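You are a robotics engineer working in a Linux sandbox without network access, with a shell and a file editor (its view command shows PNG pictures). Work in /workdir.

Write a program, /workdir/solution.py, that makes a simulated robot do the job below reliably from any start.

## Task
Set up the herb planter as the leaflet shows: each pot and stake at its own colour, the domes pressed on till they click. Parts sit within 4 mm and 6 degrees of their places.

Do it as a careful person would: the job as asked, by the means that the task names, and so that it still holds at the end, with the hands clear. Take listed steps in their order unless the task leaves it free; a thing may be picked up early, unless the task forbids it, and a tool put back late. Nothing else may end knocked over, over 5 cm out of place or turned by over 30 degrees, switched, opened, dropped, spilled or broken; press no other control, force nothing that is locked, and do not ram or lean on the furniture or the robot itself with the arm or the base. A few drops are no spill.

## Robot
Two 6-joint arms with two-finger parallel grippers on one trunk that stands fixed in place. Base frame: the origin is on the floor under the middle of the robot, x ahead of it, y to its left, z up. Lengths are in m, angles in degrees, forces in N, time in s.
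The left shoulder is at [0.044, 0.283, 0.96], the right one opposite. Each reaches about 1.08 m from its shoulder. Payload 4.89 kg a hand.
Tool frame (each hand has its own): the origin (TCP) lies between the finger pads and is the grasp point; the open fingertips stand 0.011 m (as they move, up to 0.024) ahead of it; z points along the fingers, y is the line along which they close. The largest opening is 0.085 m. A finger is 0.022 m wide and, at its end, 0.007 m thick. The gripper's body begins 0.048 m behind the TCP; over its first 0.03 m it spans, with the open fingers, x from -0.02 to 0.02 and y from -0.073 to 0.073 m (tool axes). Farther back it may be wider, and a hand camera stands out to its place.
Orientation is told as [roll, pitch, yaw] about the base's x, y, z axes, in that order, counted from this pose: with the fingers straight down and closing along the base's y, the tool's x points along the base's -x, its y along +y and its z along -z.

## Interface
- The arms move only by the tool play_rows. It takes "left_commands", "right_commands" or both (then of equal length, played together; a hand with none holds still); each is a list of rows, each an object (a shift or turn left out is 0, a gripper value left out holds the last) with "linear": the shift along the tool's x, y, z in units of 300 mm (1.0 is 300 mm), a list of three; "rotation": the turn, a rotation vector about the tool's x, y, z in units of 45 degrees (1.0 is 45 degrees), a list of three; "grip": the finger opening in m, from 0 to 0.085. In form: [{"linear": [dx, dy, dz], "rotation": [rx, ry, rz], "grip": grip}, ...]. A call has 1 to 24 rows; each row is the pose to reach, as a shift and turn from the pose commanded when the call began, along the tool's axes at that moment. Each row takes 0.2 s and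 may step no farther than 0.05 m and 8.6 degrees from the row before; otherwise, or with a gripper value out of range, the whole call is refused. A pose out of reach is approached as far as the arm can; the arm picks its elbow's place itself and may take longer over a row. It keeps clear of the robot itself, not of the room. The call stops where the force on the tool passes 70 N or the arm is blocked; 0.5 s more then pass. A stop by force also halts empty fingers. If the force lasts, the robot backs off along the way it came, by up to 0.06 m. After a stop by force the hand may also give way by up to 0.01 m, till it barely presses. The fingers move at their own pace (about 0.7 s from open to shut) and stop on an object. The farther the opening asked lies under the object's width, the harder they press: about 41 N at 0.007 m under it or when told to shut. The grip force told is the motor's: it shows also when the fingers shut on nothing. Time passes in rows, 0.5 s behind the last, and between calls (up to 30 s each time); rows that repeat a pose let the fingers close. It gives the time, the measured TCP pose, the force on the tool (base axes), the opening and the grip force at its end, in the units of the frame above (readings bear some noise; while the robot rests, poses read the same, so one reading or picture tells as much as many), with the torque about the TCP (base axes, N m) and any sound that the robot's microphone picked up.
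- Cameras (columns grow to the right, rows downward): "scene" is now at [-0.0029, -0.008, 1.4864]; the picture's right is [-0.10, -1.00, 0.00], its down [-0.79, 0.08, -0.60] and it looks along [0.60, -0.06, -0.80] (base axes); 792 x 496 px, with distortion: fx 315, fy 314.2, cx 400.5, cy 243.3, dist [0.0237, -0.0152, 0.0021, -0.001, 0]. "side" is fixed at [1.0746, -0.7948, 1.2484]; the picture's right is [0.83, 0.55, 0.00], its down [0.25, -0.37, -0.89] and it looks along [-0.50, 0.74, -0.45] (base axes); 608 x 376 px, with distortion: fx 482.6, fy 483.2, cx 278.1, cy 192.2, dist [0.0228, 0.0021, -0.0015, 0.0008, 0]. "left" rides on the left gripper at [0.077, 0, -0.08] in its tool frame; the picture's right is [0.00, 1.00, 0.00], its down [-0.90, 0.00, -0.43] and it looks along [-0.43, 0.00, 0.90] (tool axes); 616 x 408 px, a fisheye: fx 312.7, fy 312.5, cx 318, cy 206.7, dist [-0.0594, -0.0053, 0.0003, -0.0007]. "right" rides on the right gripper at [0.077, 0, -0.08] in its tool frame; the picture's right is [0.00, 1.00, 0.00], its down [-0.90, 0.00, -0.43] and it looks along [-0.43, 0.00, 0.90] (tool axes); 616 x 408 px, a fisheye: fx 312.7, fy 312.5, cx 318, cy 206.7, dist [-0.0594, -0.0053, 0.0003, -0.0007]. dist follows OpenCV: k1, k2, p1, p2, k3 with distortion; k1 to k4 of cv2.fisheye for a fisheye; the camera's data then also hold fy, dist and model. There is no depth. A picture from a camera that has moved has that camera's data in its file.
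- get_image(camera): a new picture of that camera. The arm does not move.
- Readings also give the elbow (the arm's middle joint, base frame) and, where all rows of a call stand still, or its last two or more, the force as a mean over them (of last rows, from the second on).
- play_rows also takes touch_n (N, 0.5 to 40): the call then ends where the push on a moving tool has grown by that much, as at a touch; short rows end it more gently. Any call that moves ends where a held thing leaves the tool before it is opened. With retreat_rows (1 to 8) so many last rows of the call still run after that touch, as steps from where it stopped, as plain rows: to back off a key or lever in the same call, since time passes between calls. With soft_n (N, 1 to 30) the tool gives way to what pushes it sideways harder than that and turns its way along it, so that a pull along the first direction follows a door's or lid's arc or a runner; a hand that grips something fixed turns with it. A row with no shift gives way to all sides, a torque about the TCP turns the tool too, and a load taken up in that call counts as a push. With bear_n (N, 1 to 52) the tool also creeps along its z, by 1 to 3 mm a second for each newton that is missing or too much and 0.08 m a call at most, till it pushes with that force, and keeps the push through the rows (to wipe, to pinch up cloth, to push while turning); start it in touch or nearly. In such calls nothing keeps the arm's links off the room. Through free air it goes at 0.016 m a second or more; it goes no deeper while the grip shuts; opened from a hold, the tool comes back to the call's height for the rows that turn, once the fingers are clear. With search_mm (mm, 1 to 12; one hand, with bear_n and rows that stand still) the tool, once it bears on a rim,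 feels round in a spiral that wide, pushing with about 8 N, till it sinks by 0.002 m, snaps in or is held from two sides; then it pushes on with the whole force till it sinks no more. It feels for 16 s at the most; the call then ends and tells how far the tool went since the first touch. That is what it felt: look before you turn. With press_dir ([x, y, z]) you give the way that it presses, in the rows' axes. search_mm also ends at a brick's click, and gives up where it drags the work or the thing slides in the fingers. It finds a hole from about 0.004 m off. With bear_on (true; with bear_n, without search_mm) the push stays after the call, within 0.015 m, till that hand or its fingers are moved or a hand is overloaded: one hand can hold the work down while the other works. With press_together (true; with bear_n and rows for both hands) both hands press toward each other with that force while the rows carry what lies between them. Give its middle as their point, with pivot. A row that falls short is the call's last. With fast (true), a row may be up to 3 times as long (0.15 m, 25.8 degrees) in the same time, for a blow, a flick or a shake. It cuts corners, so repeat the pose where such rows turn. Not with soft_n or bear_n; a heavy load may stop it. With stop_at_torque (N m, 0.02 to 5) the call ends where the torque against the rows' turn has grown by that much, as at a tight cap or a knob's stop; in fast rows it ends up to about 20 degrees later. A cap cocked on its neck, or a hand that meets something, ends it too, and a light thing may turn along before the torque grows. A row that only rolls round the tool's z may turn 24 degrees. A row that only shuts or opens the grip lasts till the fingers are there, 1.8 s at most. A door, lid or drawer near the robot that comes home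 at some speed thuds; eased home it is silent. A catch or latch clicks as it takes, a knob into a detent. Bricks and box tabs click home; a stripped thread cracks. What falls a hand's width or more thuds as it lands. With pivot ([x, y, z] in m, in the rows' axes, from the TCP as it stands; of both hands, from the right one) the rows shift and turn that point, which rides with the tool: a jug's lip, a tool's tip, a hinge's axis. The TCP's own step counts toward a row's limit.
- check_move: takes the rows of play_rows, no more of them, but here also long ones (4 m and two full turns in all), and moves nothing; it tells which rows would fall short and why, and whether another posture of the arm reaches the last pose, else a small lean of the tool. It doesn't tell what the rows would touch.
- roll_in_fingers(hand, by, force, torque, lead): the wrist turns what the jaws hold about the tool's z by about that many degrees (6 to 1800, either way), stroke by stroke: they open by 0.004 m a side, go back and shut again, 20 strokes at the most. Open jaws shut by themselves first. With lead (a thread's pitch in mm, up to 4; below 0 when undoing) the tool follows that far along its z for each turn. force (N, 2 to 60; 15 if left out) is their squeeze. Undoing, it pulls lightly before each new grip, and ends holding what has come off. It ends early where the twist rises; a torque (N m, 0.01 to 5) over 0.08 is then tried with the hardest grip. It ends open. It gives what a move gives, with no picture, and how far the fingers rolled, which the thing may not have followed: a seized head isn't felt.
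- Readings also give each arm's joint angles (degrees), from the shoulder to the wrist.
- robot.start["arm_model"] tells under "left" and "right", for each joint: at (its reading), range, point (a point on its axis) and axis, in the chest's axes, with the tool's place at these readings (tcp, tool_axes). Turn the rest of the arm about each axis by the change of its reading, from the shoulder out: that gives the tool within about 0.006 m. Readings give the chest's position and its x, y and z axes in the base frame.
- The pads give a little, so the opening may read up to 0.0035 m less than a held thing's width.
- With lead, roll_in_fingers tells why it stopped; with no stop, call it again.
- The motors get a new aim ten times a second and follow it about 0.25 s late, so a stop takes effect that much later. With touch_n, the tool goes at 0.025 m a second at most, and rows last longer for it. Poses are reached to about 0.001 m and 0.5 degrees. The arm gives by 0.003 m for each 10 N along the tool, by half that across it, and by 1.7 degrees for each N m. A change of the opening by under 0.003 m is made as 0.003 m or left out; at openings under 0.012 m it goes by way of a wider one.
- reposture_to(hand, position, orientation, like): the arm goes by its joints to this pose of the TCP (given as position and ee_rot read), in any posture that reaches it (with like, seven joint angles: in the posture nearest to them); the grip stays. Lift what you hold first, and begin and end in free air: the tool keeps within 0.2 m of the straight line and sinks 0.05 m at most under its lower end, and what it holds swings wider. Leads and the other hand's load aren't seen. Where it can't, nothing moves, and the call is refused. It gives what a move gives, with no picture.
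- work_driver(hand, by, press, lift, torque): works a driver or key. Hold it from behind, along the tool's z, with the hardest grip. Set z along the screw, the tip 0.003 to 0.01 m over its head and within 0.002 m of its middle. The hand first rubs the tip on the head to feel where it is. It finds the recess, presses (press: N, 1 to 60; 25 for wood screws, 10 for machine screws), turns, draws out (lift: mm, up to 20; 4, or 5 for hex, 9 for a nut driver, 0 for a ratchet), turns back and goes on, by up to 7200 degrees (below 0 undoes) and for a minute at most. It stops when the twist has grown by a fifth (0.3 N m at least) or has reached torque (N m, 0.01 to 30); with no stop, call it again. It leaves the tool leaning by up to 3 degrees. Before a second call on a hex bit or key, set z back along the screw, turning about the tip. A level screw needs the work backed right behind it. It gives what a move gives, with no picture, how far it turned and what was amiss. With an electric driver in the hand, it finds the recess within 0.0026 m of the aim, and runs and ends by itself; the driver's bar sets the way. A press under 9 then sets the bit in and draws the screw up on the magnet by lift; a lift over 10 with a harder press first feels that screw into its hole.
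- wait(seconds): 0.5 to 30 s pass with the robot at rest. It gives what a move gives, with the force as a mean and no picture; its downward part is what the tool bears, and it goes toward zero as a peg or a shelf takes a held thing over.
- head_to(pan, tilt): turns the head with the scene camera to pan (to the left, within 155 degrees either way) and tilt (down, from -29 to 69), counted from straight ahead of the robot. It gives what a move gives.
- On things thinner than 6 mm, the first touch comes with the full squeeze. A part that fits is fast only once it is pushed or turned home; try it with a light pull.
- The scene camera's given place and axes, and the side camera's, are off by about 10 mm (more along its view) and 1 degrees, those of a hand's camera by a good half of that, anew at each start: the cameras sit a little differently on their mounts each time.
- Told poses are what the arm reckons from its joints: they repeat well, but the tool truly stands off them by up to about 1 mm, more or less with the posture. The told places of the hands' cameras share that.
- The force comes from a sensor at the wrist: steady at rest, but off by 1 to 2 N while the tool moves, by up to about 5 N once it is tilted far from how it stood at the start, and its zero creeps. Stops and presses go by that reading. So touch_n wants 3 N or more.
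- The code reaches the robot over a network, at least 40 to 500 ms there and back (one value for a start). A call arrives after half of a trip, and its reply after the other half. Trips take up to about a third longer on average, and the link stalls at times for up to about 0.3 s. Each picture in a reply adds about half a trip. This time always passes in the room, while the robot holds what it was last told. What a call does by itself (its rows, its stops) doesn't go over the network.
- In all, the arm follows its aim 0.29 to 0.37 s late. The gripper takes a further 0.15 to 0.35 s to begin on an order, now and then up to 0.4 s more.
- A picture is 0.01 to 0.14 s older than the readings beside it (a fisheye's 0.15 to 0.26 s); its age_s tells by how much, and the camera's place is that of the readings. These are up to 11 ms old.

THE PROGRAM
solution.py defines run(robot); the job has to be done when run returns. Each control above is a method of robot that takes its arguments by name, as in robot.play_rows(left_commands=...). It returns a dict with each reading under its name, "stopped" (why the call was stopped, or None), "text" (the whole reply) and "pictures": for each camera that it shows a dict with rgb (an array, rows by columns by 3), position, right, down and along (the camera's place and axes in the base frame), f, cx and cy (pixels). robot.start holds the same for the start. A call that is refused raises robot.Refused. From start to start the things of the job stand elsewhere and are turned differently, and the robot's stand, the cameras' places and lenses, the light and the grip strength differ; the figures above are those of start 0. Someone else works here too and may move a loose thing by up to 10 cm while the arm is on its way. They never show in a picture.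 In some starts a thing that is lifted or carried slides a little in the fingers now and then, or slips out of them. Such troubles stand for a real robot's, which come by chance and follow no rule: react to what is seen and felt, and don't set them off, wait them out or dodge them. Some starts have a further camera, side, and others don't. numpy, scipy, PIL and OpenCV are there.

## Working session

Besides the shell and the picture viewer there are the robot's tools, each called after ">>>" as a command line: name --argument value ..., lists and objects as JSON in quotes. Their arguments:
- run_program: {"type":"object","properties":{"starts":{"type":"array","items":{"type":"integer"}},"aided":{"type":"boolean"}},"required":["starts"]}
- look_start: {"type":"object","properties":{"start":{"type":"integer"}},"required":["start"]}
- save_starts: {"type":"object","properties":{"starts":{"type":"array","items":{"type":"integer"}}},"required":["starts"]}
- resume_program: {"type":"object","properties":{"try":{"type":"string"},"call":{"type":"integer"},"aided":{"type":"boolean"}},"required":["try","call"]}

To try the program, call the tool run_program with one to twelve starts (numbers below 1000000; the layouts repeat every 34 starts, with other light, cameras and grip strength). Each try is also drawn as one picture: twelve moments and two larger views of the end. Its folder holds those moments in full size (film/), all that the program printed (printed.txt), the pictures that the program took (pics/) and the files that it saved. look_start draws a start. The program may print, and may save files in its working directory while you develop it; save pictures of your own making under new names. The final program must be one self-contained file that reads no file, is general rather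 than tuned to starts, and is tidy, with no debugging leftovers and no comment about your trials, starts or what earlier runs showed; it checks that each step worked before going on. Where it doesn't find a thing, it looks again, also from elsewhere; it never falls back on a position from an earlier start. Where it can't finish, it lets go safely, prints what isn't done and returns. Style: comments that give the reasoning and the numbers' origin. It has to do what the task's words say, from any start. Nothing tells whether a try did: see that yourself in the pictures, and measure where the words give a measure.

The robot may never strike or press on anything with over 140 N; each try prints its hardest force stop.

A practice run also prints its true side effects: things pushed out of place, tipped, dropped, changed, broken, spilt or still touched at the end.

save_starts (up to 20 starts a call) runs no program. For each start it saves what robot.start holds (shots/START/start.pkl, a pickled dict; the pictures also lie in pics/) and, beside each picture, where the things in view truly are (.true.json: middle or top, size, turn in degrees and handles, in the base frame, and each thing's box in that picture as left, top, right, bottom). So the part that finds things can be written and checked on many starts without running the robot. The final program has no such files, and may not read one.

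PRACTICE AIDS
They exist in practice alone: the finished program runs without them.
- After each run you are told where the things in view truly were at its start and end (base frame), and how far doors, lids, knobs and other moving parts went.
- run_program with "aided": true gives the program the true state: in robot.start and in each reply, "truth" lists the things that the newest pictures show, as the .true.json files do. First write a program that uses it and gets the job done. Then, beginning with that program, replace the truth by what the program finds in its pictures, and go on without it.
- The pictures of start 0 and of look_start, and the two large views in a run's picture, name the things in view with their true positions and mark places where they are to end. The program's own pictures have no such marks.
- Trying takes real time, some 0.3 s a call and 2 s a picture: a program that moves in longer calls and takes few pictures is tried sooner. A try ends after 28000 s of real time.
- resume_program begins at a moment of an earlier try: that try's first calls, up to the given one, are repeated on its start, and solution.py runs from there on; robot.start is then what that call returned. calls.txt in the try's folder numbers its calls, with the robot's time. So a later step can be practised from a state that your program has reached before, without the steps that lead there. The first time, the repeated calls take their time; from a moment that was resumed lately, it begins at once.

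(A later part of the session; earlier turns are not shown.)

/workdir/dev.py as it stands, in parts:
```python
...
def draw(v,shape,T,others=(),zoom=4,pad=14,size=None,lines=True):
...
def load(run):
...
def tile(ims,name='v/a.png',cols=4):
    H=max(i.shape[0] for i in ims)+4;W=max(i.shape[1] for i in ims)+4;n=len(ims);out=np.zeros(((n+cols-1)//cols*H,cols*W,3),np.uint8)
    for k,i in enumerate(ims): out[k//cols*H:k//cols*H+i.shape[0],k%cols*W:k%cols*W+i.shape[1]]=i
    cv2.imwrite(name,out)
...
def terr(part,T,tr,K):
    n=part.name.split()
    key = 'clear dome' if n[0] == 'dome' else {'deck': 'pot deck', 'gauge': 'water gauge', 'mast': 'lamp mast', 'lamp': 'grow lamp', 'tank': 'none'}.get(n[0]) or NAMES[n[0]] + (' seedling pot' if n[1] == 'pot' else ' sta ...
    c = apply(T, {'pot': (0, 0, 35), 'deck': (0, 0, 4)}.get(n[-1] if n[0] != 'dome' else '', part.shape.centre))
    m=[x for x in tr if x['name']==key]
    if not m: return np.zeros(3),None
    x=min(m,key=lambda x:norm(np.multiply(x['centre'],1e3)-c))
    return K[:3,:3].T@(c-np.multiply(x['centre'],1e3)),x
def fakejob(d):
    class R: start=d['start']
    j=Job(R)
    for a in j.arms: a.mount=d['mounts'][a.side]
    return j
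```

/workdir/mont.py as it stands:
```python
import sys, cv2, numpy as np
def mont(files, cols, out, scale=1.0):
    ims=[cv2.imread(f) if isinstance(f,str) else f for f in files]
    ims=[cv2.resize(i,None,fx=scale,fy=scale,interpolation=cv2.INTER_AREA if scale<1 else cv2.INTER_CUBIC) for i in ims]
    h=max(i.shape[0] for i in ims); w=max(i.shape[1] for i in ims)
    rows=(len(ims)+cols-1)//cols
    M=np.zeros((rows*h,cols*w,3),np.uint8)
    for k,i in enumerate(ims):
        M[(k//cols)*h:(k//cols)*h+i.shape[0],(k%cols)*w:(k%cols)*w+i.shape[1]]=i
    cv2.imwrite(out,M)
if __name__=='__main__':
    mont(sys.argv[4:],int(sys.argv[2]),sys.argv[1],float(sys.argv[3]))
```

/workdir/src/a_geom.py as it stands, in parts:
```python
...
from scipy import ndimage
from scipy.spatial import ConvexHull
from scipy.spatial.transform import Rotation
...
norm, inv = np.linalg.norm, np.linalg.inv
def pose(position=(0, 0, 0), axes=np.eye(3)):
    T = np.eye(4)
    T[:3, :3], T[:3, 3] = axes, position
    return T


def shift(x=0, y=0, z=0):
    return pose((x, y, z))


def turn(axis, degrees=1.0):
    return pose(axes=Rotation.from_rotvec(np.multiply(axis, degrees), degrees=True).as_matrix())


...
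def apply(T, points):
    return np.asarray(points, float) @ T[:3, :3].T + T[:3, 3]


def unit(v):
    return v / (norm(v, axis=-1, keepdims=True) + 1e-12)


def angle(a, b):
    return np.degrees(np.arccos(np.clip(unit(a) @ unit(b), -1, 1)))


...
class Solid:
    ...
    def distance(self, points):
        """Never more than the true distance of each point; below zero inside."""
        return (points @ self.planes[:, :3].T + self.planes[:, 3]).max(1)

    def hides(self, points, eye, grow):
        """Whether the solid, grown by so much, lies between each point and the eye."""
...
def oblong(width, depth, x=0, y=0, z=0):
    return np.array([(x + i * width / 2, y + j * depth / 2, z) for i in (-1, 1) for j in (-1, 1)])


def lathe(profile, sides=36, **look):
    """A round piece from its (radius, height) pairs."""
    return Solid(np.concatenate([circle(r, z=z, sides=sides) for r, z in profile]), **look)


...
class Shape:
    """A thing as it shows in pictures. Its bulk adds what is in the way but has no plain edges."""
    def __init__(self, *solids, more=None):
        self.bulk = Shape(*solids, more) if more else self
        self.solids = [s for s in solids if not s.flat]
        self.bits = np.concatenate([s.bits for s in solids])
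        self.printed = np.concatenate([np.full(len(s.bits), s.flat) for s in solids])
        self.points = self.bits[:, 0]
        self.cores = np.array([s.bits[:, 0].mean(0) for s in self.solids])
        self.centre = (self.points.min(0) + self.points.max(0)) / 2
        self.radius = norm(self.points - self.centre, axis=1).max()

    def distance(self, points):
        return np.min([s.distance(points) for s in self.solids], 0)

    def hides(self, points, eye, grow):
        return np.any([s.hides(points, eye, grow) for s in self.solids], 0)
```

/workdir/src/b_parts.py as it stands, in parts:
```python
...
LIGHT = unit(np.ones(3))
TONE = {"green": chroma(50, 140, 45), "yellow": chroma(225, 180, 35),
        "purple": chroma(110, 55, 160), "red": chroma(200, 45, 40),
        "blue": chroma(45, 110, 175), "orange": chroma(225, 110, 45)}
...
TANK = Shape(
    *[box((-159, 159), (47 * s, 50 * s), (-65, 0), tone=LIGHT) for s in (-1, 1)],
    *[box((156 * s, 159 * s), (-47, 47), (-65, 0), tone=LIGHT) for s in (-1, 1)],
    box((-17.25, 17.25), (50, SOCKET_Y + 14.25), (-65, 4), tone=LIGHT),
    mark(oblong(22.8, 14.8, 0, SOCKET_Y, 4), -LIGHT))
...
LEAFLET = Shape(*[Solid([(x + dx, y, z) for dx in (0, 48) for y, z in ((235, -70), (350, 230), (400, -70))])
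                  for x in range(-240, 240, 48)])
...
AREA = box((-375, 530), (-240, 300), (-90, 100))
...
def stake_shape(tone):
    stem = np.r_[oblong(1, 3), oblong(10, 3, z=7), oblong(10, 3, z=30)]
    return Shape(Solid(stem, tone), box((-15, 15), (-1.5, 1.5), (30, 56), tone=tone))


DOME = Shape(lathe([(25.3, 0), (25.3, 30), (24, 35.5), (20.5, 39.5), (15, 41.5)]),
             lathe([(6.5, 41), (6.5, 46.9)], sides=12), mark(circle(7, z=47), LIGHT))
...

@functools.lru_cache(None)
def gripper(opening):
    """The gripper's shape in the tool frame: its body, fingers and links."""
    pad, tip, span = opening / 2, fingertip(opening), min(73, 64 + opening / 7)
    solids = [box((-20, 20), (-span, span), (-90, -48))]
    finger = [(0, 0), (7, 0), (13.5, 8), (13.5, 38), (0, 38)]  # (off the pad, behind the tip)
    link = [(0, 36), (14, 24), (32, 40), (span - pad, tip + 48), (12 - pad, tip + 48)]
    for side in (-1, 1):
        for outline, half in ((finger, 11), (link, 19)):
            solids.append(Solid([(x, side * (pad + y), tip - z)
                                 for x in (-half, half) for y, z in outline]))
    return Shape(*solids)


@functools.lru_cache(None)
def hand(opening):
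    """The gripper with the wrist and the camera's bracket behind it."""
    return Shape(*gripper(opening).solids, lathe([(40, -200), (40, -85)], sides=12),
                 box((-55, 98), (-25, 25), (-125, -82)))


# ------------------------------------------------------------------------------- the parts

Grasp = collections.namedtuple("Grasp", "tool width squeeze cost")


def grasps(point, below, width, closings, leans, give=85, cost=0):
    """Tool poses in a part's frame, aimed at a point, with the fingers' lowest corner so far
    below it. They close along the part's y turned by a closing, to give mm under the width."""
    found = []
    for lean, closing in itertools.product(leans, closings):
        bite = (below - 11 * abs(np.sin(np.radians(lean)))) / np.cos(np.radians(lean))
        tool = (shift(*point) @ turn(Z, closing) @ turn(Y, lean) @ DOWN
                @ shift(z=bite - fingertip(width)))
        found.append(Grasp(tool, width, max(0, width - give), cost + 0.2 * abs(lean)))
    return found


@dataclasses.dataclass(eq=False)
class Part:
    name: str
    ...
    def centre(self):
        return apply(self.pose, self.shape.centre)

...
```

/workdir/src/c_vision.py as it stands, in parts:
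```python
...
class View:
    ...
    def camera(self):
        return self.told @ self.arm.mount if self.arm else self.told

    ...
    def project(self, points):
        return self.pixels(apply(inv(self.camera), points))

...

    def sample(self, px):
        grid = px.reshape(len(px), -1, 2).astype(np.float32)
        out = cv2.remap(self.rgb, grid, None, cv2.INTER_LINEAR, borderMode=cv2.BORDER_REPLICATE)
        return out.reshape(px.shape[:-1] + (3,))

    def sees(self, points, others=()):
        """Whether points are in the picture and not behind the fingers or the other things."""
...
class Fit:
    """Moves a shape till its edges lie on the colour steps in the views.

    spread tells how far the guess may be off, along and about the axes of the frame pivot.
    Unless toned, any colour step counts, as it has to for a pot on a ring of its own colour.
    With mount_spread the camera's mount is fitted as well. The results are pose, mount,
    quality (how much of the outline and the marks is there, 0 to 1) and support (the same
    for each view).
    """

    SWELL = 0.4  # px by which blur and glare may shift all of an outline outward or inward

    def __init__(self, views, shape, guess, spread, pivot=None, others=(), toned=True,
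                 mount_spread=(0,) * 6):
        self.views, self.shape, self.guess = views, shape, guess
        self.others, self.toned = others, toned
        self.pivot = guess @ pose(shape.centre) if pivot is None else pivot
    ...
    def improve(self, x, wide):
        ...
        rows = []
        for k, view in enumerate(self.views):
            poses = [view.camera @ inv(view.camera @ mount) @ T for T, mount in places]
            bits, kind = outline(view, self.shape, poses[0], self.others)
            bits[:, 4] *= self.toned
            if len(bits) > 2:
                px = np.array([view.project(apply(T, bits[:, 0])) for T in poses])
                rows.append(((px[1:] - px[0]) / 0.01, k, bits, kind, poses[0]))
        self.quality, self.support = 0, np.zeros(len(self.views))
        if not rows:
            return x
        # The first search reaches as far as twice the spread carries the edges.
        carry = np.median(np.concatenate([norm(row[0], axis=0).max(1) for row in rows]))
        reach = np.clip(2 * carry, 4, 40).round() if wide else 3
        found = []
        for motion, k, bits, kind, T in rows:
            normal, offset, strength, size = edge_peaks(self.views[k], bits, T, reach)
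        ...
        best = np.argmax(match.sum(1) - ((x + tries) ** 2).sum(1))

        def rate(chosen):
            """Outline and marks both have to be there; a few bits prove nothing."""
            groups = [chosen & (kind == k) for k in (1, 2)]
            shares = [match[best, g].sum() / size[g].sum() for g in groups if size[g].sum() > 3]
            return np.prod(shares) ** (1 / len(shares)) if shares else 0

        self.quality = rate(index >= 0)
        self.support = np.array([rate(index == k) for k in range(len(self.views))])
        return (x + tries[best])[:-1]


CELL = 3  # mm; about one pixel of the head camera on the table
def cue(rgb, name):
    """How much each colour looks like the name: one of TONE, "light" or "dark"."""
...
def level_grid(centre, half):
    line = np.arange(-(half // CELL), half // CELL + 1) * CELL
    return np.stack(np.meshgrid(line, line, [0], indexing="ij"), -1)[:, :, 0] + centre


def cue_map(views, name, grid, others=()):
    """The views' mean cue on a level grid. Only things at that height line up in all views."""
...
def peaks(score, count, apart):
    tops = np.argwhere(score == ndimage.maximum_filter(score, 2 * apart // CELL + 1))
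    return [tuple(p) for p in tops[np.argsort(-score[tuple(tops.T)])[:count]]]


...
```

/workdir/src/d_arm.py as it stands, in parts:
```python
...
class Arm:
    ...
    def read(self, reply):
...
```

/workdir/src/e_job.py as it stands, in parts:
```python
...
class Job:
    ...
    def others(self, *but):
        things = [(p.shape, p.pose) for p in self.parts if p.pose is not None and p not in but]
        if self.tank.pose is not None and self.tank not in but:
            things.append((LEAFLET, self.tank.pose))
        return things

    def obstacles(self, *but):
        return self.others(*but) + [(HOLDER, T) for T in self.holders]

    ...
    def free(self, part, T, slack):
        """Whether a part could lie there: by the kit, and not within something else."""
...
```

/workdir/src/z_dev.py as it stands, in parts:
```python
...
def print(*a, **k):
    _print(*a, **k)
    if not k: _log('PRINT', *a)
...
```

View /workdir/v/a.png

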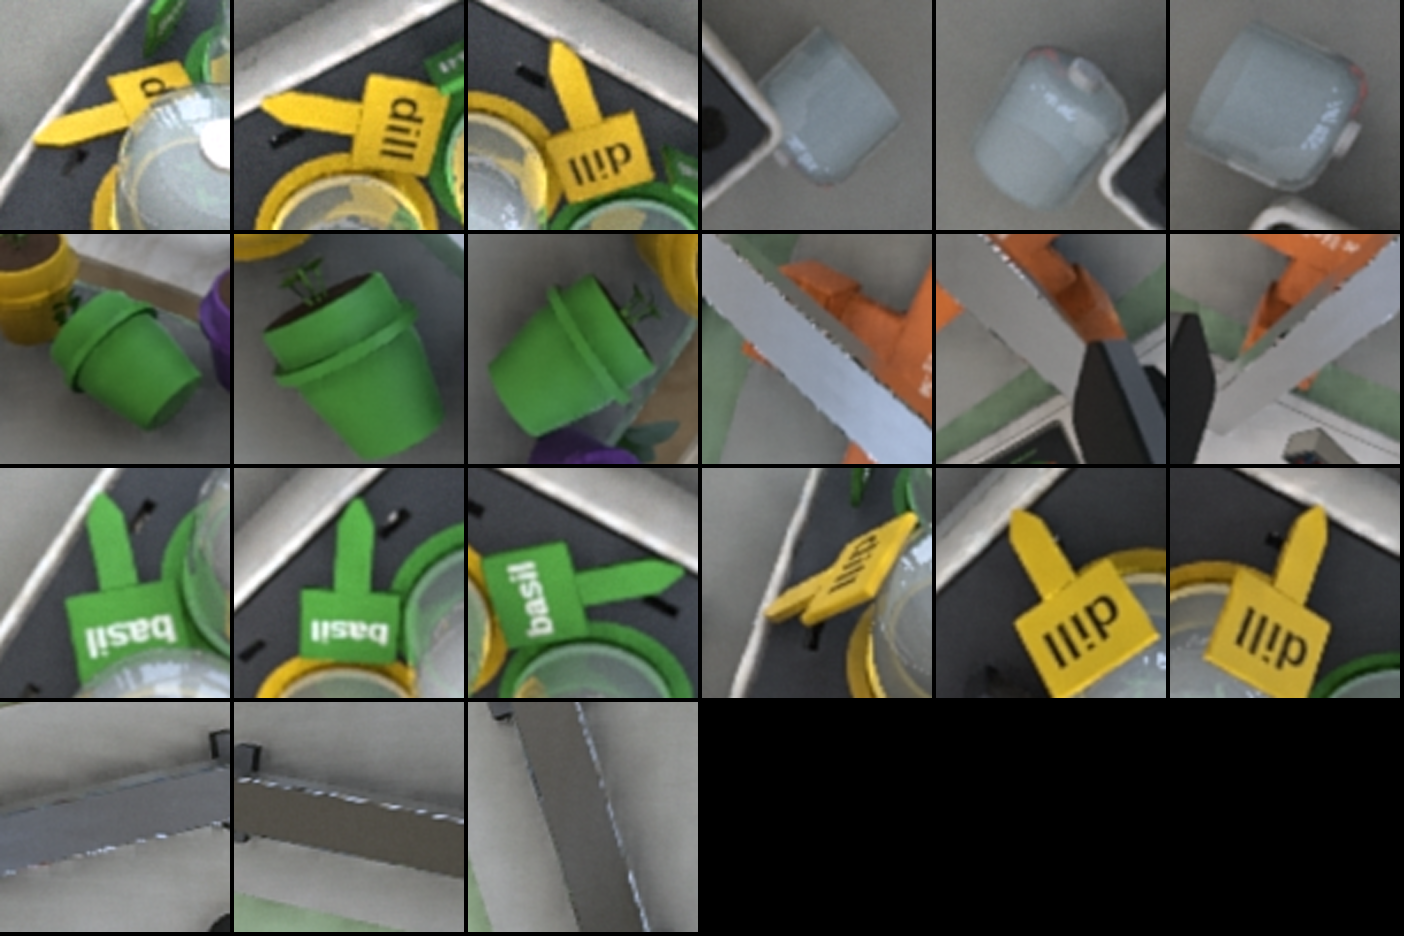

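```bash
cd /workdir; cp -r src old/src_018; python3 - <<'E'
import re
p='src/c_vision.py'; s=open(p).read()
s=s.replace('''    With mount_spread the camera's mount is fitted as well. The results are pose, mount,
    quality (how much of the outline and the marks is there, 0 to 1) and support (the same
    for each view).
''','''    With mount_spread the camera's mount is fitted as well. The results are pose, mount,
    share (how much of the expected edges is there, 0 to 1), quality (stricter: outline and
    marks both have to be there) and support (the quality in each view).
''')
s=s.replace("self.quality, self.support = 0, np.zeros(len(self.views))","self.share, self.quality, self.support = 0, 0, np.zeros(len(self.views))")
s=s.replace('''            """Outline and marks both have to be there; a few bits prove nothing."""
            groups''','''            groups''')
s=s.replace('''        self.quality = rate(index >= 0)
''','''        # Three more bits that count as missing keep a few lucky ones from proving anything.
        self.share = match[best, kind > 0].sum() / (size[kind > 0].sum() + 3)
        self.quality = rate(index >= 0)
''')
s+='''

def blobs(views, name, size, centre, half, heights, others):
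    """Places where something of about that radius stands out in all the views, best first."""
    grids = np.array([level_grid((*centre[:2], height), half) for height in heights])
    maps = np.array([cue_map(views, name, grid, others) for grid in grids])
    near, far = (ndimage.gaussian_filter(maps, (0, r / CELL, r / CELL)) for r in (size / 2, 2 * size))
    score, which = (near - far).max(0), (near - far).argmax(0)
    return [grids[(which[p], *p)] for p in peaks(score, 60, 21) if score[p] > 0.03]


def contrast(view, shape, tone, axes, places, reach):
    """For many poses at once: how well the colours so many mm inside and outside of the
    shape's outline differ (toward the tone, if there is one), from -1 to 1."""
    middle, along, n1, n2, _ = shape.bits[~shape.printed].transpose(1, 0, 2)
    eyes = np.einsum("nij,ni->nj", axes, view.camera[:3, 3] - places)
    front1, front2 = (eyes @ n.T > (middle * n).sum(1) for n in (n1, n2))
    k, bit = np.nonzero(front1 != front2)
    across = np.cross(along[bit], unit(eyes[k] - middle[bit]))
    size = norm(across, axis=1)
    across *= (reach * np.sign((across * (n1 + n2)[bit]).sum(1)) / size.clip(1e-6))[:, None]
    blurred = cv2.GaussianBlur(view.rgb, (0, 0), 0.7 * reach)  # a millimetre is about a pixel
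    px = [view.project(np.einsum("nij,nj->ni", axes[k], middle[bit] + side * across) + places[k])
          for side in (-1, 1)]
    inner, outer = (blurred[p[:, 1].round().astype(int).clip(0, len(blurred) - 1),
                            p[:, 0].round().astype(int).clip(0, blurred.shape[1] - 1)] for p in px)
    change = (inner - outer) * 150 / ((inner + outer).mean(1, keepdims=True) / 2 + 30)
    change = change @ tone if tone.any() else norm(change, axis=1)
    worth = view.inside(px[0]) * change / (abs(change) + 15)
    return np.bincount(k, worth * size, len(axes)) / np.bincount(k, size, len(axes))


def swarm(views, shape, tone, place, floor):
    """Likely poses of a shape that lies at a place in any orientation. Random poses are
    scored by their contrast, and the best bred on, while the blur narrows from 7 to 1.5 mm."""
    rng = np.random.default_rng(0)
    turns = Rotation.random(2400, random_state=0)
    inside = (rng.choice(shape.points, len(turns)) - shape.centre) * rng.random((len(turns), 1))
    centres = place - turns.apply(inside) + rng.normal(size=inside.shape) * (3, 3, 8)
    for reach in np.geomspace(7, 1.5, 14):
        axes = turns.as_matrix()
        places = centres - axes @ shape.centre
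        score = np.mean([contrast(v, shape, tone, axes, places, reach) for v in views], 0)
        score -= 0.02 * (floor - places[:, 2] - (axes[:, 2] @ shape.points.T).min(1)).clip(0)
        if len(turns) == 2400:
            best = np.argsort(-score)[:24]
        else:  # each family keeps its own best, so that rival poses live on
            best = score.reshape(24, -1).argmax(1) + np.arange(24) * 25
        parents = np.repeat(best, 25)
        noise = rng.normal(size=(600, 6)) * rng.uniform(0.2, 1.2, (600, 1)) * reach
        noise[::25] = 0
        centres = centres[parents] + noise[:, :3]
        turns = turns[parents] * Rotation.from_rotvec(noise[:, 3:] / shape.spans)
    return sorted(((score[k], pose(places[k], axes[k])) for k in best), key=lambda found: -found[0])
'''
open(p,'w').write(s)
p='src/a_geom.py'; s=open(p).read()
s=s.replace('''        self.radius = norm(self.points - self.centre, axis=1).max()
''','''        self.radius = norm(self.points - self.centre, axis=1).max()
        # How far it reaches from each of its axes, which tells how much a turn shows.
        self.spans = np.array([norm(np.cross(self.points - self.centre, a), axis=1).max() for a in (X, Y, Z)])
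''')
open(p,'w').write(s)
p='src/b_parts.py'; s=open(p).read()
s=s.replace("np.r_[oblong(1, 3), oblong(10, 3, z=7), oblong(10, 3, z=30)]","np.r_[oblong(2.5, 3), oblong(10, 3, z=7.5), oblong(10, 3, z=30)]")
open(p,'w').write(s)
E
cat > t16.py <<'E'
from dev import *
import sys
np.set_printoptions(precision=1,floatmode='fixed')
cases=pickle.load(open('cases.pkl','rb')); ims=[]
for run,s,name,t in cases:
    d=load(run); j=fakejob(d); e=[e for e in d['events'] if e['what']=='searching' and e['shot']==s][0]
    for p in j.parts: p.pose=e['poses'][p.name]
    j.board=e['board']; part=[p for p in j.parts if p.name==name][0]; part.pose=None
    vs=d['v'][range(s-3,s+1)]; c=np.multiply(t['centre'],1e3)
    tone=TONE.get(part.cue,LIGHT*(part.cue=='light')); t0=time.time()
    tall=[(sh,T) for sh,T in j.others() if sh in (TANK,LEAFLET)]
    B=blobs(vs,part.cue,min(part.shape.spans.min(),22),c,200,j.board+np.arange(0,111,15),tall)
    B=[b for b in B if all(sh.distance(apply(inv(T),[b]))[0]>-3 for sh,T in j.others())]
    print(run,name,'blobs',[int(norm(b-c)) for b in B[:12]],f'{time.time()-t0:.1f}s')
    res=[]
    for b in B[:5]:
        R=swarm(vs,part.shape,tone,b,j.board-12)
        R=[r for r in R if j.free(part,r[1],6)]
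        for sc,T in R[:3]:
            f=Fit(vs,part.shape,T,(2,2,2,5,5,5),others=j.others(),toned=part.shape is not DOME)
            f=Fit(vs,part.shape,f.pose,(1,1,1,3,3,3),others=j.others(),toned=part.shape is not DOME)
            res.append((f.share,sc,f))
    res.sort(key=lambda r:-r[0]-r[1])
    for sh,sc,f in res[:6]: print(f'    share {sh:.2f} q{f.quality:.2f} sc {sc:.2f}',terr(part,f.pose,[t],e['K'])[0],f't{angle(f.pose[:3,2],Z):.0f}/{t["tilt"]}')
    print(f'{time.time()-t0:.1f}s')
    if res: ims+=[draw(v,part.shape,res[0][2].pose,j.others(),size=230) for v in vs[1:]]
tile(ims,'v/a.png',6)
E
python3 t16.py
```

```text
018_start0 yellow stake blobs [11, 253] 0.5s
    share 0.67 q0.71 sc 0.66 [-0.6  0.3 -1.0] t90/90
    share 0.67 q0.71 sc 0.65 [-0.6  0.3 -1.0] t90/90
    share 0.67 q0.71 sc 0.64 [-0.6  0.3 -1.0] t90/90
    share 0.23 q0.32 sc 0.13 [ 44.8 277.8  19.8] t55/90
    share 0.10 q0.12 sc 0.11 [ 26.5 245.1  22.4] t131/90
    share 0.06 q0.07 sc 0.10 [ 20.9 258.8  12.1] t50/90
4.2s
018_start11 dome for the red pot blobs [136, 179, 148, 215, 182, 225, 16, 252, 171, 94, 114, 86] 0.4s
    share 0.24 q0.26 sc 0.23 [  -7.7 -113.2   66.8] t58/90
    share 0.26 q0.29 sc 0.20 [-131.2  -61.6   76.8] t43/90
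    share 0.15 q0.17 sc 0.22 [  -6.2 -118.3   67.3] t69/90
    share 0.15 q0.12 sc 0.20 [ -15.0 -124.4   22.2] t56/90
    share 0.15 q0.16 sc 0.18 [-126.3  -59.6   80.6] t55/90
    share 0.16 q0.17 sc 0.16 [-151.4  -87.8   54.9] t127/90
15.3s
018_start5 green pot blobs [7, 194, 199, 214, 152, 211] 0.6s
    share 0.14 q0.15 sc 0.40 [1.1 3.8 6.6] t152/76
    share 0.14 q0.14 sc 0.39 [0.9 3.0 4.4] t150/76
    share 0.06 q0.00 sc 0.39 [ 1.3 -0.1 -0.1] t31/76
    share 0.14 q0.15 sc 0.16 [175.8  75.7  29.8] t135/76
    share 0.14 q0.14 sc 0.16 [178.5  75.0  25.9] t147/76
    share 0.11 q0.00 sc 0.12 [161.9  91.7  22.6] t41/76
28.2s
018_start5 mast blobs [134, 163, 93, 184, 186, 206, 156, 195, 90, 199, 56, 148] 0.4s
    share 0.36 q0.37 sc 0.71 [  -7.1 -116.2   44.2] t90/106
    share 0.46 q0.46 sc 0.54 [59.2 44.8 25.7] t89/106
    share 0.33 q0.33 sc 0.47 [80.6 67.6 -2.3] t89/106
    share 0.17 q0.18 sc 0.62 [ -63.9 -126.8   65.6] t131/106
    share 0.16 q0.17 sc 0.62 [ -62.1 -131.3   65.8] t52/106
    share 0.26 q0.26 sc 0.53 [71.6 31.3 37.3] t100/106
19.8s
018_start7 green stake blobs [8, 90, 255, 95] 0.5s
    share 0.56 q0.58 sc 0.60 [-0.3  0.2  0.1] t91/90
    share 0.56 q0.58 sc 0.60 [-0.3  0.3  0.1] t91/90
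    share 0.56 q0.58 sc 0.60 [-0.3  0.2  0.1] t91/90
    share 0.00 q0.00 sc 0.21 [-33.6  44.5 -56.1] t126/90
    share 0.00 q0.00 sc 0.20 [-18.7  37.8 -53.5] t132/90
    share 0.00 q0.00 sc 0.20 [-19.6  38.7 -55.9] t137/90
8.4s
018_start8 yellow stake blobs [6, 105, 247, 118, 207] 0.5s
    share 0.67 q0.69 sc 0.76 [-0.7  1.0 -0.5] t36/37
    share 0.67 q0.69 sc 0.75 [-0.7  1.0 -0.5] t36/37
    share 0.67 q0.69 sc 0.75 [-0.7  1.0 -0.5] t36/37
    share 0.15 q0.16 sc 0.14 [ 62.8 197.9  26.1] t106/37
    share 0.14 q0.15 sc 0.14 [ 61.3 192.6  30.8] t111/37
    share 0.00 q0.00 sc 0.28 [ -5.2  68.0 -88.6] t81/37
10.4s
018_start9 mast blobs [232, 83, 204, 219, 192, 187, 179, 67, 160, 57, 149, 59] 0.4s
    share 0.24 q0.24 sc 0.55 [-180.9  147.9   26.1] t90/90
    share 0.22 q0.22 sc 0.56 [-118.3  130.4   70.3] t24/90
    share 0.25 q0.25 sc 0.51 [-137.8  102.3  101.3] t66/90
    share 0.23 q0.24 sc 0.52 [-139.4   95.9  102.4] t116/90
    share 0.18 q0.18 sc 0.55 [-104.6  105.0   95.1] t140/90
    share 0.17 q0.18 sc 0.52 [-137.8  106.9  109.9] t123/90
20.1ssol:625: RuntimeWarning: invalid value encountered in divide
```

View /workdir/v/a.png

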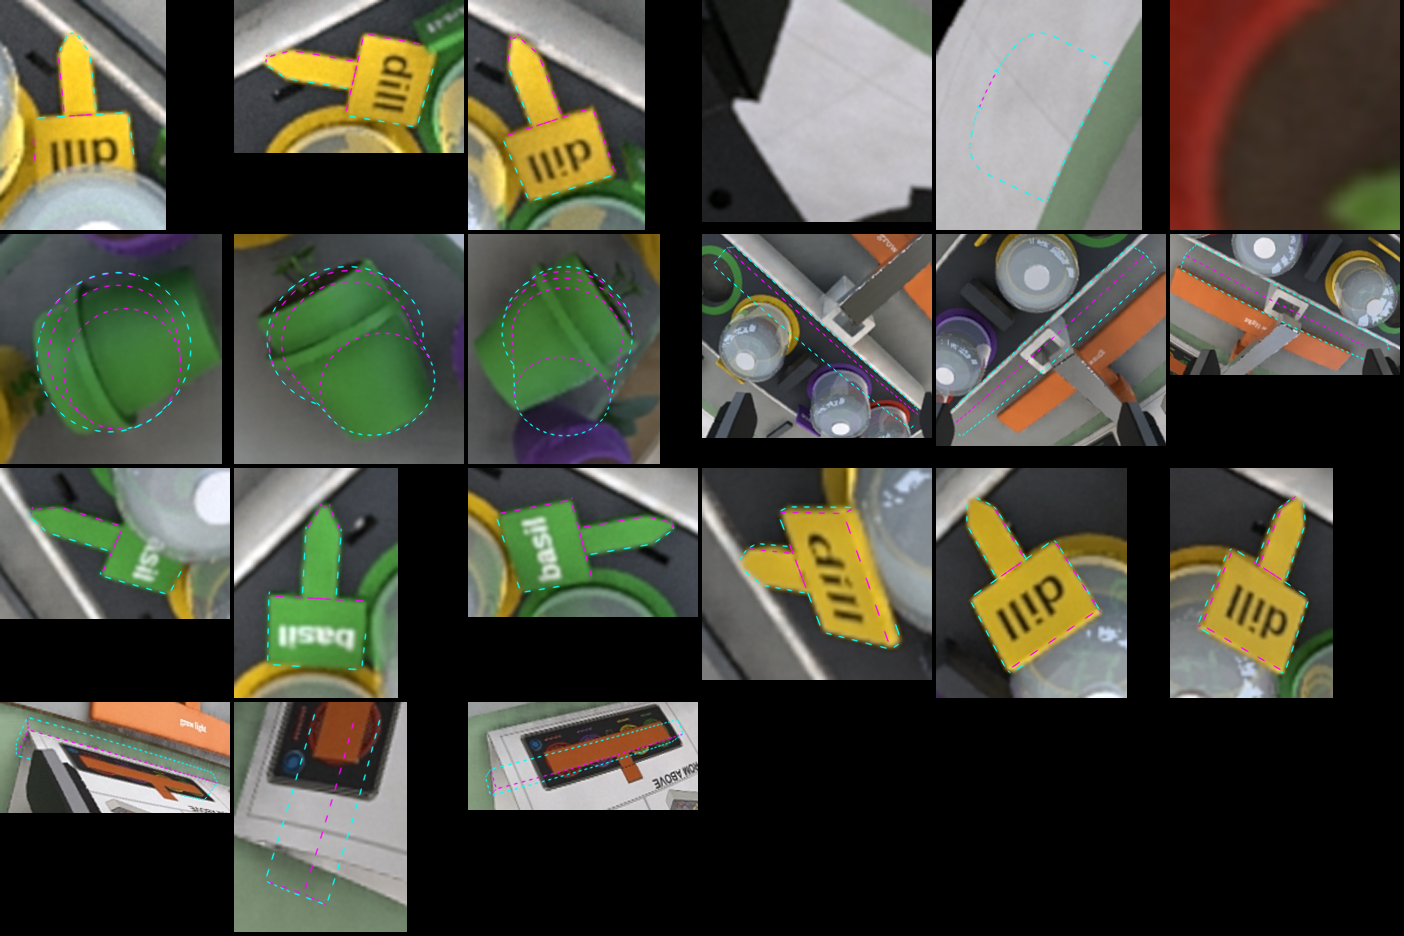

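```bash
cd /workdir; python3 - <<'E'
p='src/c_vision.py'; s=open(p).read()
s=s[:s.index('def blobs(')]
s+='''@functools.lru_cache(None)
def silhouettes(shape):
    """The shape's outline from 600 directions, each as 32 points with their outward normals."""
    k = np.arange(600) + 0.5
    height, around = 1 - k / 300, k * np.pi * (3 - np.sqrt(5))  # evenly spread by the golden angle
    ways = np.c_[np.sqrt(1 - height ** 2)[:, None] * np.c_[np.cos(around), np.sin(around)], height]
    table = []
    for way in ways:
        middle, along, n1, n2, _ = shape.bits[~shape.printed].transpose(1, 0, 2)
        across = np.cross(along, way)
        across *= np.sign((across * (n1 + n2)).sum(1))[:, None]
        keep = (n1 @ way > 0) != (n2 @ way > 0)
        keep[keep] = ~shape.hides((middle + unit(across) - 500 * way)[keep], 1e5 * way, 0)
        run = np.cumsum(norm(across, axis=1) * keep)
        chosen = np.searchsorted(run, (np.arange(32) + 0.5) / 32 * run[-1])
        table.append((middle[chosen], unit(across[chosen])))
    return KDTree(ways), np.array(table, np.float32)


def contrast(view, shape, tone, axes, places, reach):
    """For many poses at once: how much the colours so many mm inside and outside of the
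    shape's outline differ (toward the tone, if there is one), from -1 to 1."""
    ways, table = silhouettes(shape)
    eyes = np.einsum("nij,ni->nj", axes, view.camera[:3, 3] - places) - shape.centre
    points, outward = (table[ways.query(unit(eyes))[1]] @ axes[:, None].swapaxes(2, 3)).swapaxes(0, 1)
    px = [view.project(points + side * reach * outward + places[:, None]) for side in (-1, 1)]
    inner, outer = (view.sample(p, 0.7 * reach) for p in px)  # a millimetre is about a pixel
    change = (inner - outer) * 150 / ((inner + outer).mean(2, keepdims=True) / 2 + 30)
    change = change @ tone if tone.any() else norm(change, axis=2)
    return (view.inside(px[0]) * change / (abs(change) + 15)).mean(1)


def swarm(views, shape, name, grids, possible, others):
    """Likely poses of a shape that may lie any way round. Random poses are strewn where the
    cue stands out in the level grids, and the best are bred on while the blur narrows."""
    rng, size = np.random.default_rng(0), min(shape.spans.min(), 22) / CELL
    maps = np.array([cue_map(views, name, grid, others) for grid in grids])
    near, far = (ndimage.gaussian_filter(maps, (0, r, r)) for r in (size / 2, 2 * size))
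    weight = (possible * ((near - far).clip(0, 0.3) + 0.02) ** 2).ravel()
    seeds = rng.choice(grids.reshape(-1, 3), 30000, p=weight / weight.sum())
    turns = Rotation.random(len(seeds), random_state=0)
    centres = seeds + turns.apply(rng.choice(shape.points, len(seeds)) - shape.centre) * 0.4
    tone = TONE.get(name, LIGHT * (name == "light"))
    for families, reach in zip(np.geomspace(200, 12, 16).astype(int), np.geomspace(6, 1.5, 16)):
        axes = turns.as_matrix()
        places = centres - axes @ shape.centre
        score = np.mean([contrast(v, shape, tone, axes, places, reach) for v in views], 0)
        score -= 0.02 * (grids[0, 0, 0, 2] - places[:, 2] - (axes[:, 2] @ shape.points[::5].T).min(1)).clip(0)
        # A pose that is much like a better one makes room for rivals.
        traits = np.c_[centres, axes[:, :, 2] * shape.spans[0]]
        best = []
        for _ in range(families):
            best.append(score.argmax())
            score[norm(traits - traits[best[-1]], axis=1) < 14] -= 1
        parents = np.repeat(best, 20)
        noise = rng.normal(size=(len(parents), 6)) * rng.uniform(0.2, 1.2, (len(parents), 1)) * reach
        noise[::20] = 0
        centres = centres[parents] + noise[:, :3]
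        turns = turns[parents] * Rotation.from_rotvec(noise[:, 3:] / shape.spans)
    return [pose(places[k], axes[k]) for k in best]
'''
s=s.replace('''    def sample(self, px):
        grid = px.reshape(len(px), -1, 2).astype(np.float32)
        out = cv2.remap(self.rgb, grid,''','''    def sample(self, px, blur=0):
        rgb = cv2.GaussianBlur(self.rgb, (0, 0), blur) if blur else self.rgb
        grid = px.reshape(len(px), -1, 2).astype(np.float32)
        out = cv2.remap(rgb, grid,''')
open(p,'w').write(s)
p='src/a_geom.py'; s=open(p).read()
s=s.replace("import ConvexHull","import ConvexHull, KDTree")
open(p,'w').write(s)
E
cat > t16.py <<'E'
from dev import *
import sys
np.set_printoptions(precision=1,floatmode='fixed')
cases=pickle.load(open('cases.pkl','rb')); ims=[]
def relief(j,points,wide):
    def cells(places): return tuple(np.moveaxis((places[..., :2] / 10 + 150).astype(int).clip(0, 299),-1,0))
    tops = np.full((300, 300), j.board)
    for shape, T in j.obstacles():
        places = apply(T, shape.bulk.points); np.maximum.at(tops, cells(places), places[:, 2])
    return ndimage.maximum_filter(tops, wide)[cells(points)]
for run,s,name,t in cases:
    d=load(run); j=fakejob(d); e=[e for e in d['events'] if e['what']=='searching' and e['shot']==s][0]
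    for p in j.parts: p.pose=e['poses'][p.name]
    j.board=e['board']; part=[p for p in j.parts if p.name==name][0]; part.pose=None
    vs=d['v'][range(s-3,s+1)]; c=np.multiply(t['centre'],1e3); t0=time.time()
    tall=[(sh,T) for sh,T in j.others() if sh in (TANK,LEAFLET)]
    grids=np.array([level_grid((*c[:2],h),200) for h in j.board+np.arange(-12,130,12)])
    pts=grids.reshape(-1,3)
    ok=(pts[:,2]<relief(j,pts,7)+35)&(AREA.distance(apply(inv(j.tank.pose),pts))<0)
    for sh,T in j.others(): ok[ok]=sh.distance(apply(inv(T),pts[ok]))>0
    t1=time.time()
    R=swarm(vs,part.shape,part.cue,grids,ok.reshape(grids.shape[:3]),tall)
    print(run,name,[int(norm(apply(T,part.shape.centre)-c)) for T in R],f'{t1-t0:.1f}s {time.time()-t0:.1f}s')
    res=[]
    for T in R:
        if j.free(part,T,9):
            f=Fit(vs,part.shape,T,(2,2,2,5,5,5),others=j.others(),toned=part.shape is not DOME)
            f=Fit(vs,part.shape,f.pose,(1,1,1,3,3,3),others=j.others(),toned=part.shape is not DOME)
            res.append(f)
    res.sort(key=lambda r:-r.share)
    for f in res[:4]: print(f'    share {f.share:.2f} q{f.quality:.2f}',terr(part,f.pose,[t],e['K'])[0],f't{angle(f.pose[:3,2],Z):.0f}/{t["tilt"]}')
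    if res: ims+=[draw(v,part.shape,res[0].pose,j.others(),size=230) for v in vs[1:]]
tile(ims,'v/a.png',6)
E
python3 t16.py
```

```text
018_start0 yellow stake [1, 19, 5, 17, 14, 3, 15, 14, 26, 7, 14, 20] 2.1s 8.6s
    share 0.45 q0.48 [ 0.1 -0.1  0.0] t86/90
    share 0.30 q0.34 [ 1.6 -4.6 -8.4] t121/90
    share 0.18 q0.20 [  5.1  -7.7 -12.7] t15/90
    share 0.17 q0.19 [  8.2  -0.2 -16.7] t12/90
018_start11 dome for the red pot [163, 166, 165, 168, 163, 162, 159, 167, 168, 158, 166, 158] 2.0s 8.2s
018_start5 green pot [7, 9, 8, 10, 8, 13, 15, 7, 9, 2, 10, 9] 1.7s 9.0s
    share 0.33 q0.13 [-0.1 -0.5 -1.2] t77/76
    share 0.29 q0.04 [ 0.3  0.8 -0.3] t88/76
    share 0.22 q0.00 [-2.0  0.2 -4.8] t95/76
    share 0.17 q0.18 [ 0.1 -0.4  0.0] t130/76
018_start5 mast [126, 135, 132, 199, 123, 120, 125, 136, 202, 127, 140, 200] 2.3s 7.9s
    share 0.61 q0.64 [ -41.7 -118.8  -24.8] t90/106
    share 0.59 q0.62 [ -32.2 -119.6  -25.1] t85/106
    share 0.48 q0.56 [  47.8 -198.7    9.3] t89/106
    share 0.47 q0.48 [  30.1 -198.3   19.5] t89/106
018_start7 green stake [1, 4, 7, 13, 24, 18, 45, 29, 8, 17, 14, 9] 2.9s 10.6s
    share 0.56 q0.58 [-0.3  0.3  0.1] t91/90
    share 0.26 q0.27 [-2.3 -1.8  3.2] t65/90
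    share 0.24 q0.26 [0.6 1.0 4.8] t149/90
    share 0.22 q0.24 [ 2.5  0.6 -8.5] t46/90
018_start8 yellow stake [2, 22, 23, 23, 16, 26, 9, 5, 9, 10, 29, 19] 1.8s 8.6s
    share 0.67 q0.69 [-0.7  1.0 -0.5] t36/37
    share 0.26 q0.28 [-10.5  13.2 -19.4] t61/37
    share 0.19 q0.21 [  0.4  -0.6 -24.4] t1/37
    share 0.13 q0.13 [-11.5   8.8   7.1] t71/37
018_start9 mast [4, 8, 3, 261, 4, 260, 240, 17, 254, 245, 16, 250] 1.1s 8.2s
    share 0.51 q0.52 [2.7 0.2 3.1] t90/90
    share 0.51 q0.52 [2.7 0.3 3.1] t90/90
    share 0.50 q0.51 [ 2.4  0.8 -0.5] t90/90
    share 0.46 q0.47 [3.1 6.7 1.3] t89/90
```

```bash
cd /workdir; python3 - <<'E'
p='src/c_vision.py'; s=open(p).read()
s=s[:s.index('def swarm(')]
s+='''def swarm(views, shape, name, spots, floor):
    """Likely poses of a shape that may lie any way round, with its middle near one of the spots.
    Random poses are strewn where the cue stands out; the best are bred on while the blur narrows."""
    rng, size, weight = np.random.default_rng(0), min(shape.spans.min(), 22), 0
    for view in views:
        near, far = (ndimage.gaussian_filter(cue(view.rgb, name), r) for r in (size / 2, 2 * size))
        weight += ndimage.map_coordinates((near - far).clip(0, 0.2), view.project(spots).T[::-1], order=0)
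    weight = (weight / len(views) + 0.02) ** 2
    centres = rng.choice(spots, 30000, p=weight / weight.sum()) + rng.normal(0, 3, (30000, 3))
    turns, spots = Rotation.random(len(centres), random_state=0), KDTree(spots)
    tone = TONE.get(name, LIGHT * (name == "light"))
    for families, reach in zip(np.geomspace(200, 16, 20).astype(int), np.geomspace(5, 1.2, 20)):
        axes = turns.as_matrix()
        places = centres - axes @ shape.centre
        lowest = places[:, 2] + (axes[:, 2] @ shape.points[::5].T).min(1)
        score = np.mean([contrast(view, shape, tone, axes, places, reach) for view in views], 0)
        score -= 0.03 * ((floor - lowest).clip(0) + (spots.query(centres)[0] - 8).clip(0))
        # Poses that are like a better one, or near it, make room for rivals.
        traits, best = np.c_[centres, axes[:, :, 2] * shape.spans[0]], []
        for _ in range(families):
            best.append(score.argmax())
            score -= norm(traits - traits[best[-1]], axis=1) < 12
            score -= 0.02 * (norm(centres - centres[best[-1]], axis=1) < 30)
        parents = np.repeat(best, 20)
        noise = rng.normal(size=(len(parents), 6)) * rng.uniform(0.2, 1.2, (len(parents), 1)) * reach
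        noise[::20] = 0
        centres = centres[parents] + noise[:, :3]
        turns = turns[parents] * Rotation.from_rotvec(noise[:, 3:] / shape.spans)
    return [pose(places[k], axes[k]) for k in best]
'''
open(p,'w').write(s)
s=open('t16.py').read()
a=s.index("    tall=["); b=s.index("    print(run,name")
s=s[:a]+'''    pts=np.concatenate([level_grid((*c[:2],h),200)[::2,::2].reshape(-1,3) for h in j.board+np.arange(-8,130,10)])
    pts=pts[(pts[:,2]<relief(j,pts,7)+35)&(AREA.distance(apply(inv(j.tank.pose),pts))<0)]
    pts=pts[np.sum([v.sees(pts,j.others()) for v in vs],0)>=2]
    t1=time.time()
    R=swarm(vs,part.shape,part.cue,pts,j.board-12)
'''+s[b:]
open('t16.py','w').write(s)
E
python3 t16.py
```

```text
018_start0 yellow stake [0, 7, 20, 45, 49, 9, 198, 49, 78, 196, 16, 187, 211, 78, 24, 160] 3.7s 11.1s
    share 0.67 q0.71 [-0.6  0.3 -1.0] t90/90
    share 0.23 q0.25 [-44.0 147.8 -45.3] t113/90
    share 0.19 q0.20 [2.4 0.5 8.8] t141/90
    share 0.18 q0.19 [ 13.2 -11.1  -1.8] t69/90
018_start11 dome for the red pot [3, 185, 183, 184, 150, 8, 204, 185, 67, 202, 200, 208, 113, 135, 82, 208] 2.8s 9.0s
    share 0.42 q0.50 [ 0.2  0.5 -1.9] t90/90
    share 0.22 q0.24 [3.6 5.5 6.8] t60/90
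    share 0.19 q0.21 [-195.0  -44.8   -8.4] t88/90
    share 0.15 q0.15 [-126.8  -40.5  -12.7] t153/90
018_start5 green pot [8, 9, 10, 8, 203, 202, 6, 204, 6, 8, 35, 7, 34, 6, 196, 34] 3.3s 10.5s
    share 0.35 q0.08 [-0.2 -0.5 -1.2] t84/76
    share 0.33 q0.13 [-0.1 -0.5 -1.1] t77/76
    share 0.21 q0.06 [ 0.6  2.0 -0.9] t70/76
    share 0.20 q0.20 [-0.6 -0.5 -2.5] t123/76
018_start5 mast [127, 119, 141, 200, 131, 29, 121, 127, 83, 201, 186, 200, 157, 132, 163, 177] 4.1s 10.4s
    share 0.52 q0.53 [  -7.6 -127.0    9.1] t90/106
    share 0.49 q0.50 [  36.9 -198.4   19.5] t89/106
    share 0.46 q0.47 [ -52.7 -105.3   23.8] t89/106
    share 0.43 q0.51 [  33.1 -198.2   10.4] t90/106
018_start7 green stake [2, 11, 24, 53, 42, 22, 28, 21, 179, 18, 56, 181, 12, 51, 172, 52] 4.2s 11.5s
    share 0.50 q0.55 [22.3 19.6 -0.6] t88/90
    share 0.37 q0.39 [-1.2 -0.0  0.3] t83/90
    share 0.20 q0.21 [-12.0  -6.5  -5.5] t20/90
    share 0.19 q0.20 [-47.5  21.8  11.5] t163/90
018_start8 yellow stake [1, 23, 24, 9, 138, 60, 46, 134, 22, 20, 32, 213, 17, 212, 153, 47] 4.3s 11.0s
    share 0.67 q0.69 [-0.7  1.0 -0.5] t36/37
    share 0.28 q0.29 [146.0 141.9 -56.4] t114/37
    share 0.23 q0.24 [  5.2   9.9 -17.7] t18/37
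    share 0.15 q0.16 [ 29.9  31.9 -14.1] t153/37
018_start9 mast [3, 247, 11, 176, 216, 189, 7, 247, 34, 187, 252, 223, 224, 29, 9, 176] 2.2s 8.5s
    share 0.51 q0.52 [2.7 0.3 3.1] t90/90
    share 0.48 q0.48 [1.0 4.6 9.2] t90/90
    share 0.47 q0.48 [2.7 6.8 2.9] t90/90
    share 0.46 q0.47 [  2.8 -29.0   2.9] t90/90
```

View /workdir/v/a.png

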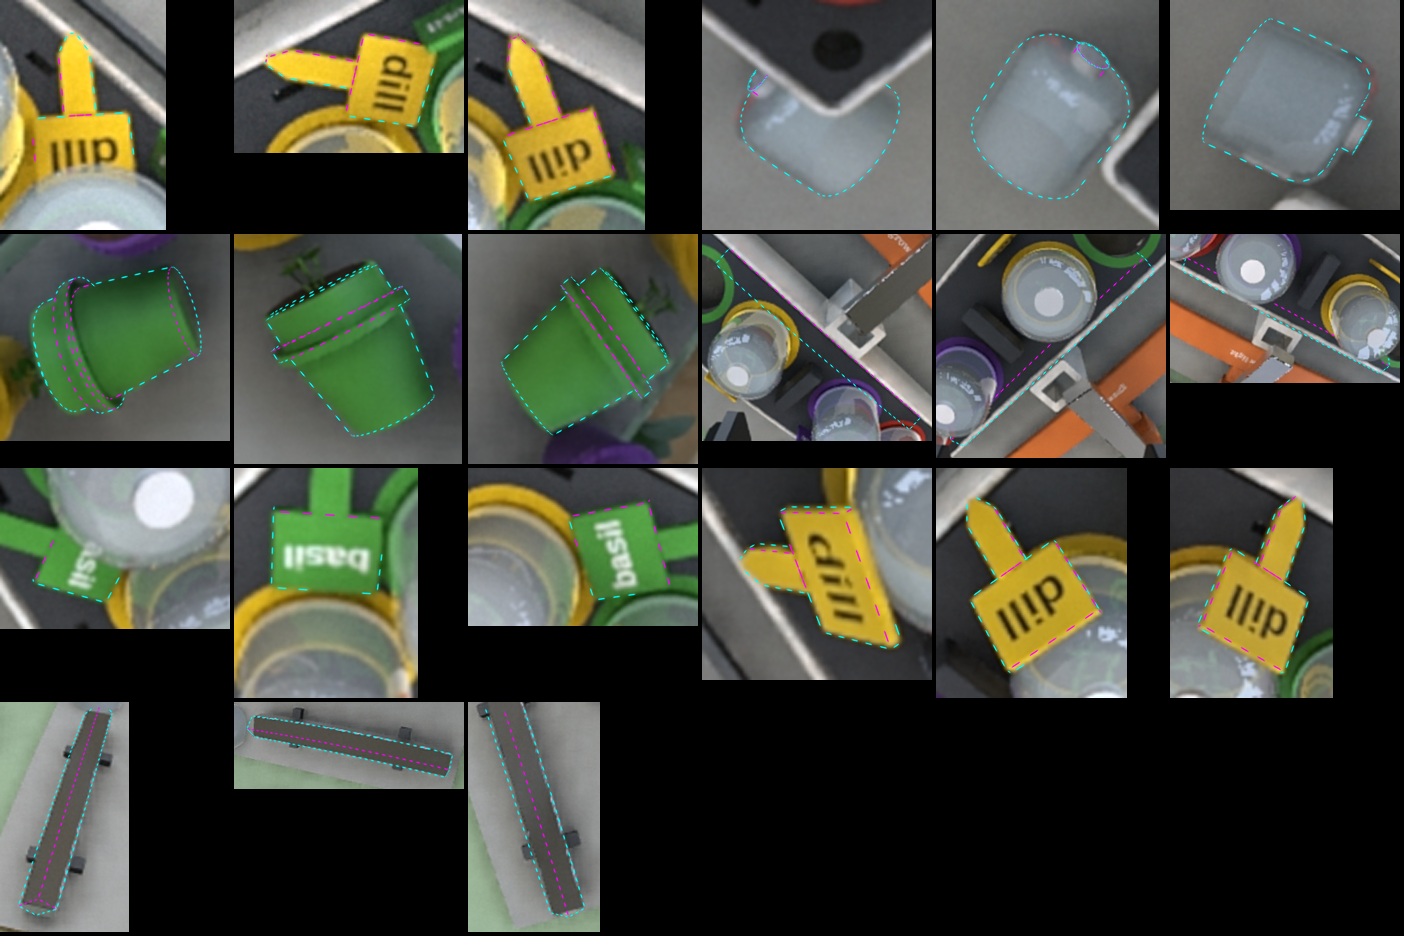

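```bash
cd /workdir; cat > t17.py <<'E'
from dev import *
cases=pickle.load(open('cases.pkl','rb'))
run,s,name,t=cases[2]; print(t)
d=load(run); vs=d['v'][range(s-3,s+1)]; c=np.multiply(t['centre'],1e3); tone=TONE['green']
def mk(r0=17,r1=22,f0=36,f1=41,fr=26,cr=22,top=52,z0=0,cr2=None):
    return Shape(lathe([(r0, z0), (r1, f0)], tone=tone), lathe([(fr, f0), (fr, f1)], tone=tone), lathe([(cr, f1), (cr2 or cr, top)], tone=tone))
S=mk(); best=None
for a in range(0,360,30):
    T=pose(c)@turn(Z,a)@turn(X,76)@shift(z=-35)
    f=Fit(vs,S,T,(2,2,2,8,8,0),pivot=T@shift(z=35))
    if best is None or f.share>best.share: best=f
T=best.pose
def ev(kw):
    global T
    S=mk(**kw); f=Fit(vs,S,T,(1.5,1.5,1.5,4,4,0)); f=Fit(vs,S,f.pose,(1,1,1,3,3,0)); return f
P=dict(r0=17,r1=22,f0=36,f1=41,fr=26,cr=22,top=52,z0=0)
f=ev(P); print(f.share,angle(f.pose[:3,2],Z),apply(f.pose,(0,0,35))-c); T=f.pose
for it in range(4):
    for k in P:
        if k=='f0': continue
        for dd in (-.7,.7):
            Q=dict(P); Q[k]+=dd; g=ev(Q)
            if g.share>f.share+.002: f,P=g,Q; T=f.pose
    print(f.share,angle(f.pose[:3,2],Z),apply(f.pose,(0,0,35))-c,P)
tile([draw(v,mk(**P),T,size=450) for v in vs],'v/a.png',4)
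E
python3 t17.py
```

```text
{'name': 'basil seedling pot', 'centre': [0.409, 0.116, 0.776], 'size': [0.052, 0.052, 0.07], 'yaw': 110.0, 'tilt': 76, 'foot_top_z': [0.732, 0.82]}
0.40981057725952746 75.814499544615 [-0.38 -0.21 -1.04]
0.4901940737735141 75.78611184273693 [-0.37 -0.34 -0.39] {'r0': 17, 'r1': 22.7, 'f0': 36, 'f1': 40.3, 'fr': 25.3, 'cr': 22, 'top': 52.7, 'z0': 0}
0.5118261095172363 77.21540306976743 [-0.4  -0.17 -0.97] {'r0': 17, 'r1': 22.7, 'f0': 36, 'f1': 39.599999999999994, 'fr': 26.0, 'cr': 22, 'top': 53.400000000000006, 'z0': 0}
0.5170487765162499 77.05293670879738 [-0.43 -0.27 -0.66] {'r0': 17, 'r1': 23.4, 'f0': 36, 'f1': 39.599999999999994, 'fr': 26.0, 'cr': 22, 'top': 53.400000000000006, 'z0': 0}
0.5206937096464559 77.66040956116198 [-0.25 -0.13 -0.75] {'r0': 16.3, 'r1': 23.4, 'f0': 36, 'f1': 39.599999999999994, 'fr': 26.0, 'cr': 22, 'top': 53.400000000000006, 'z0': 0}
```

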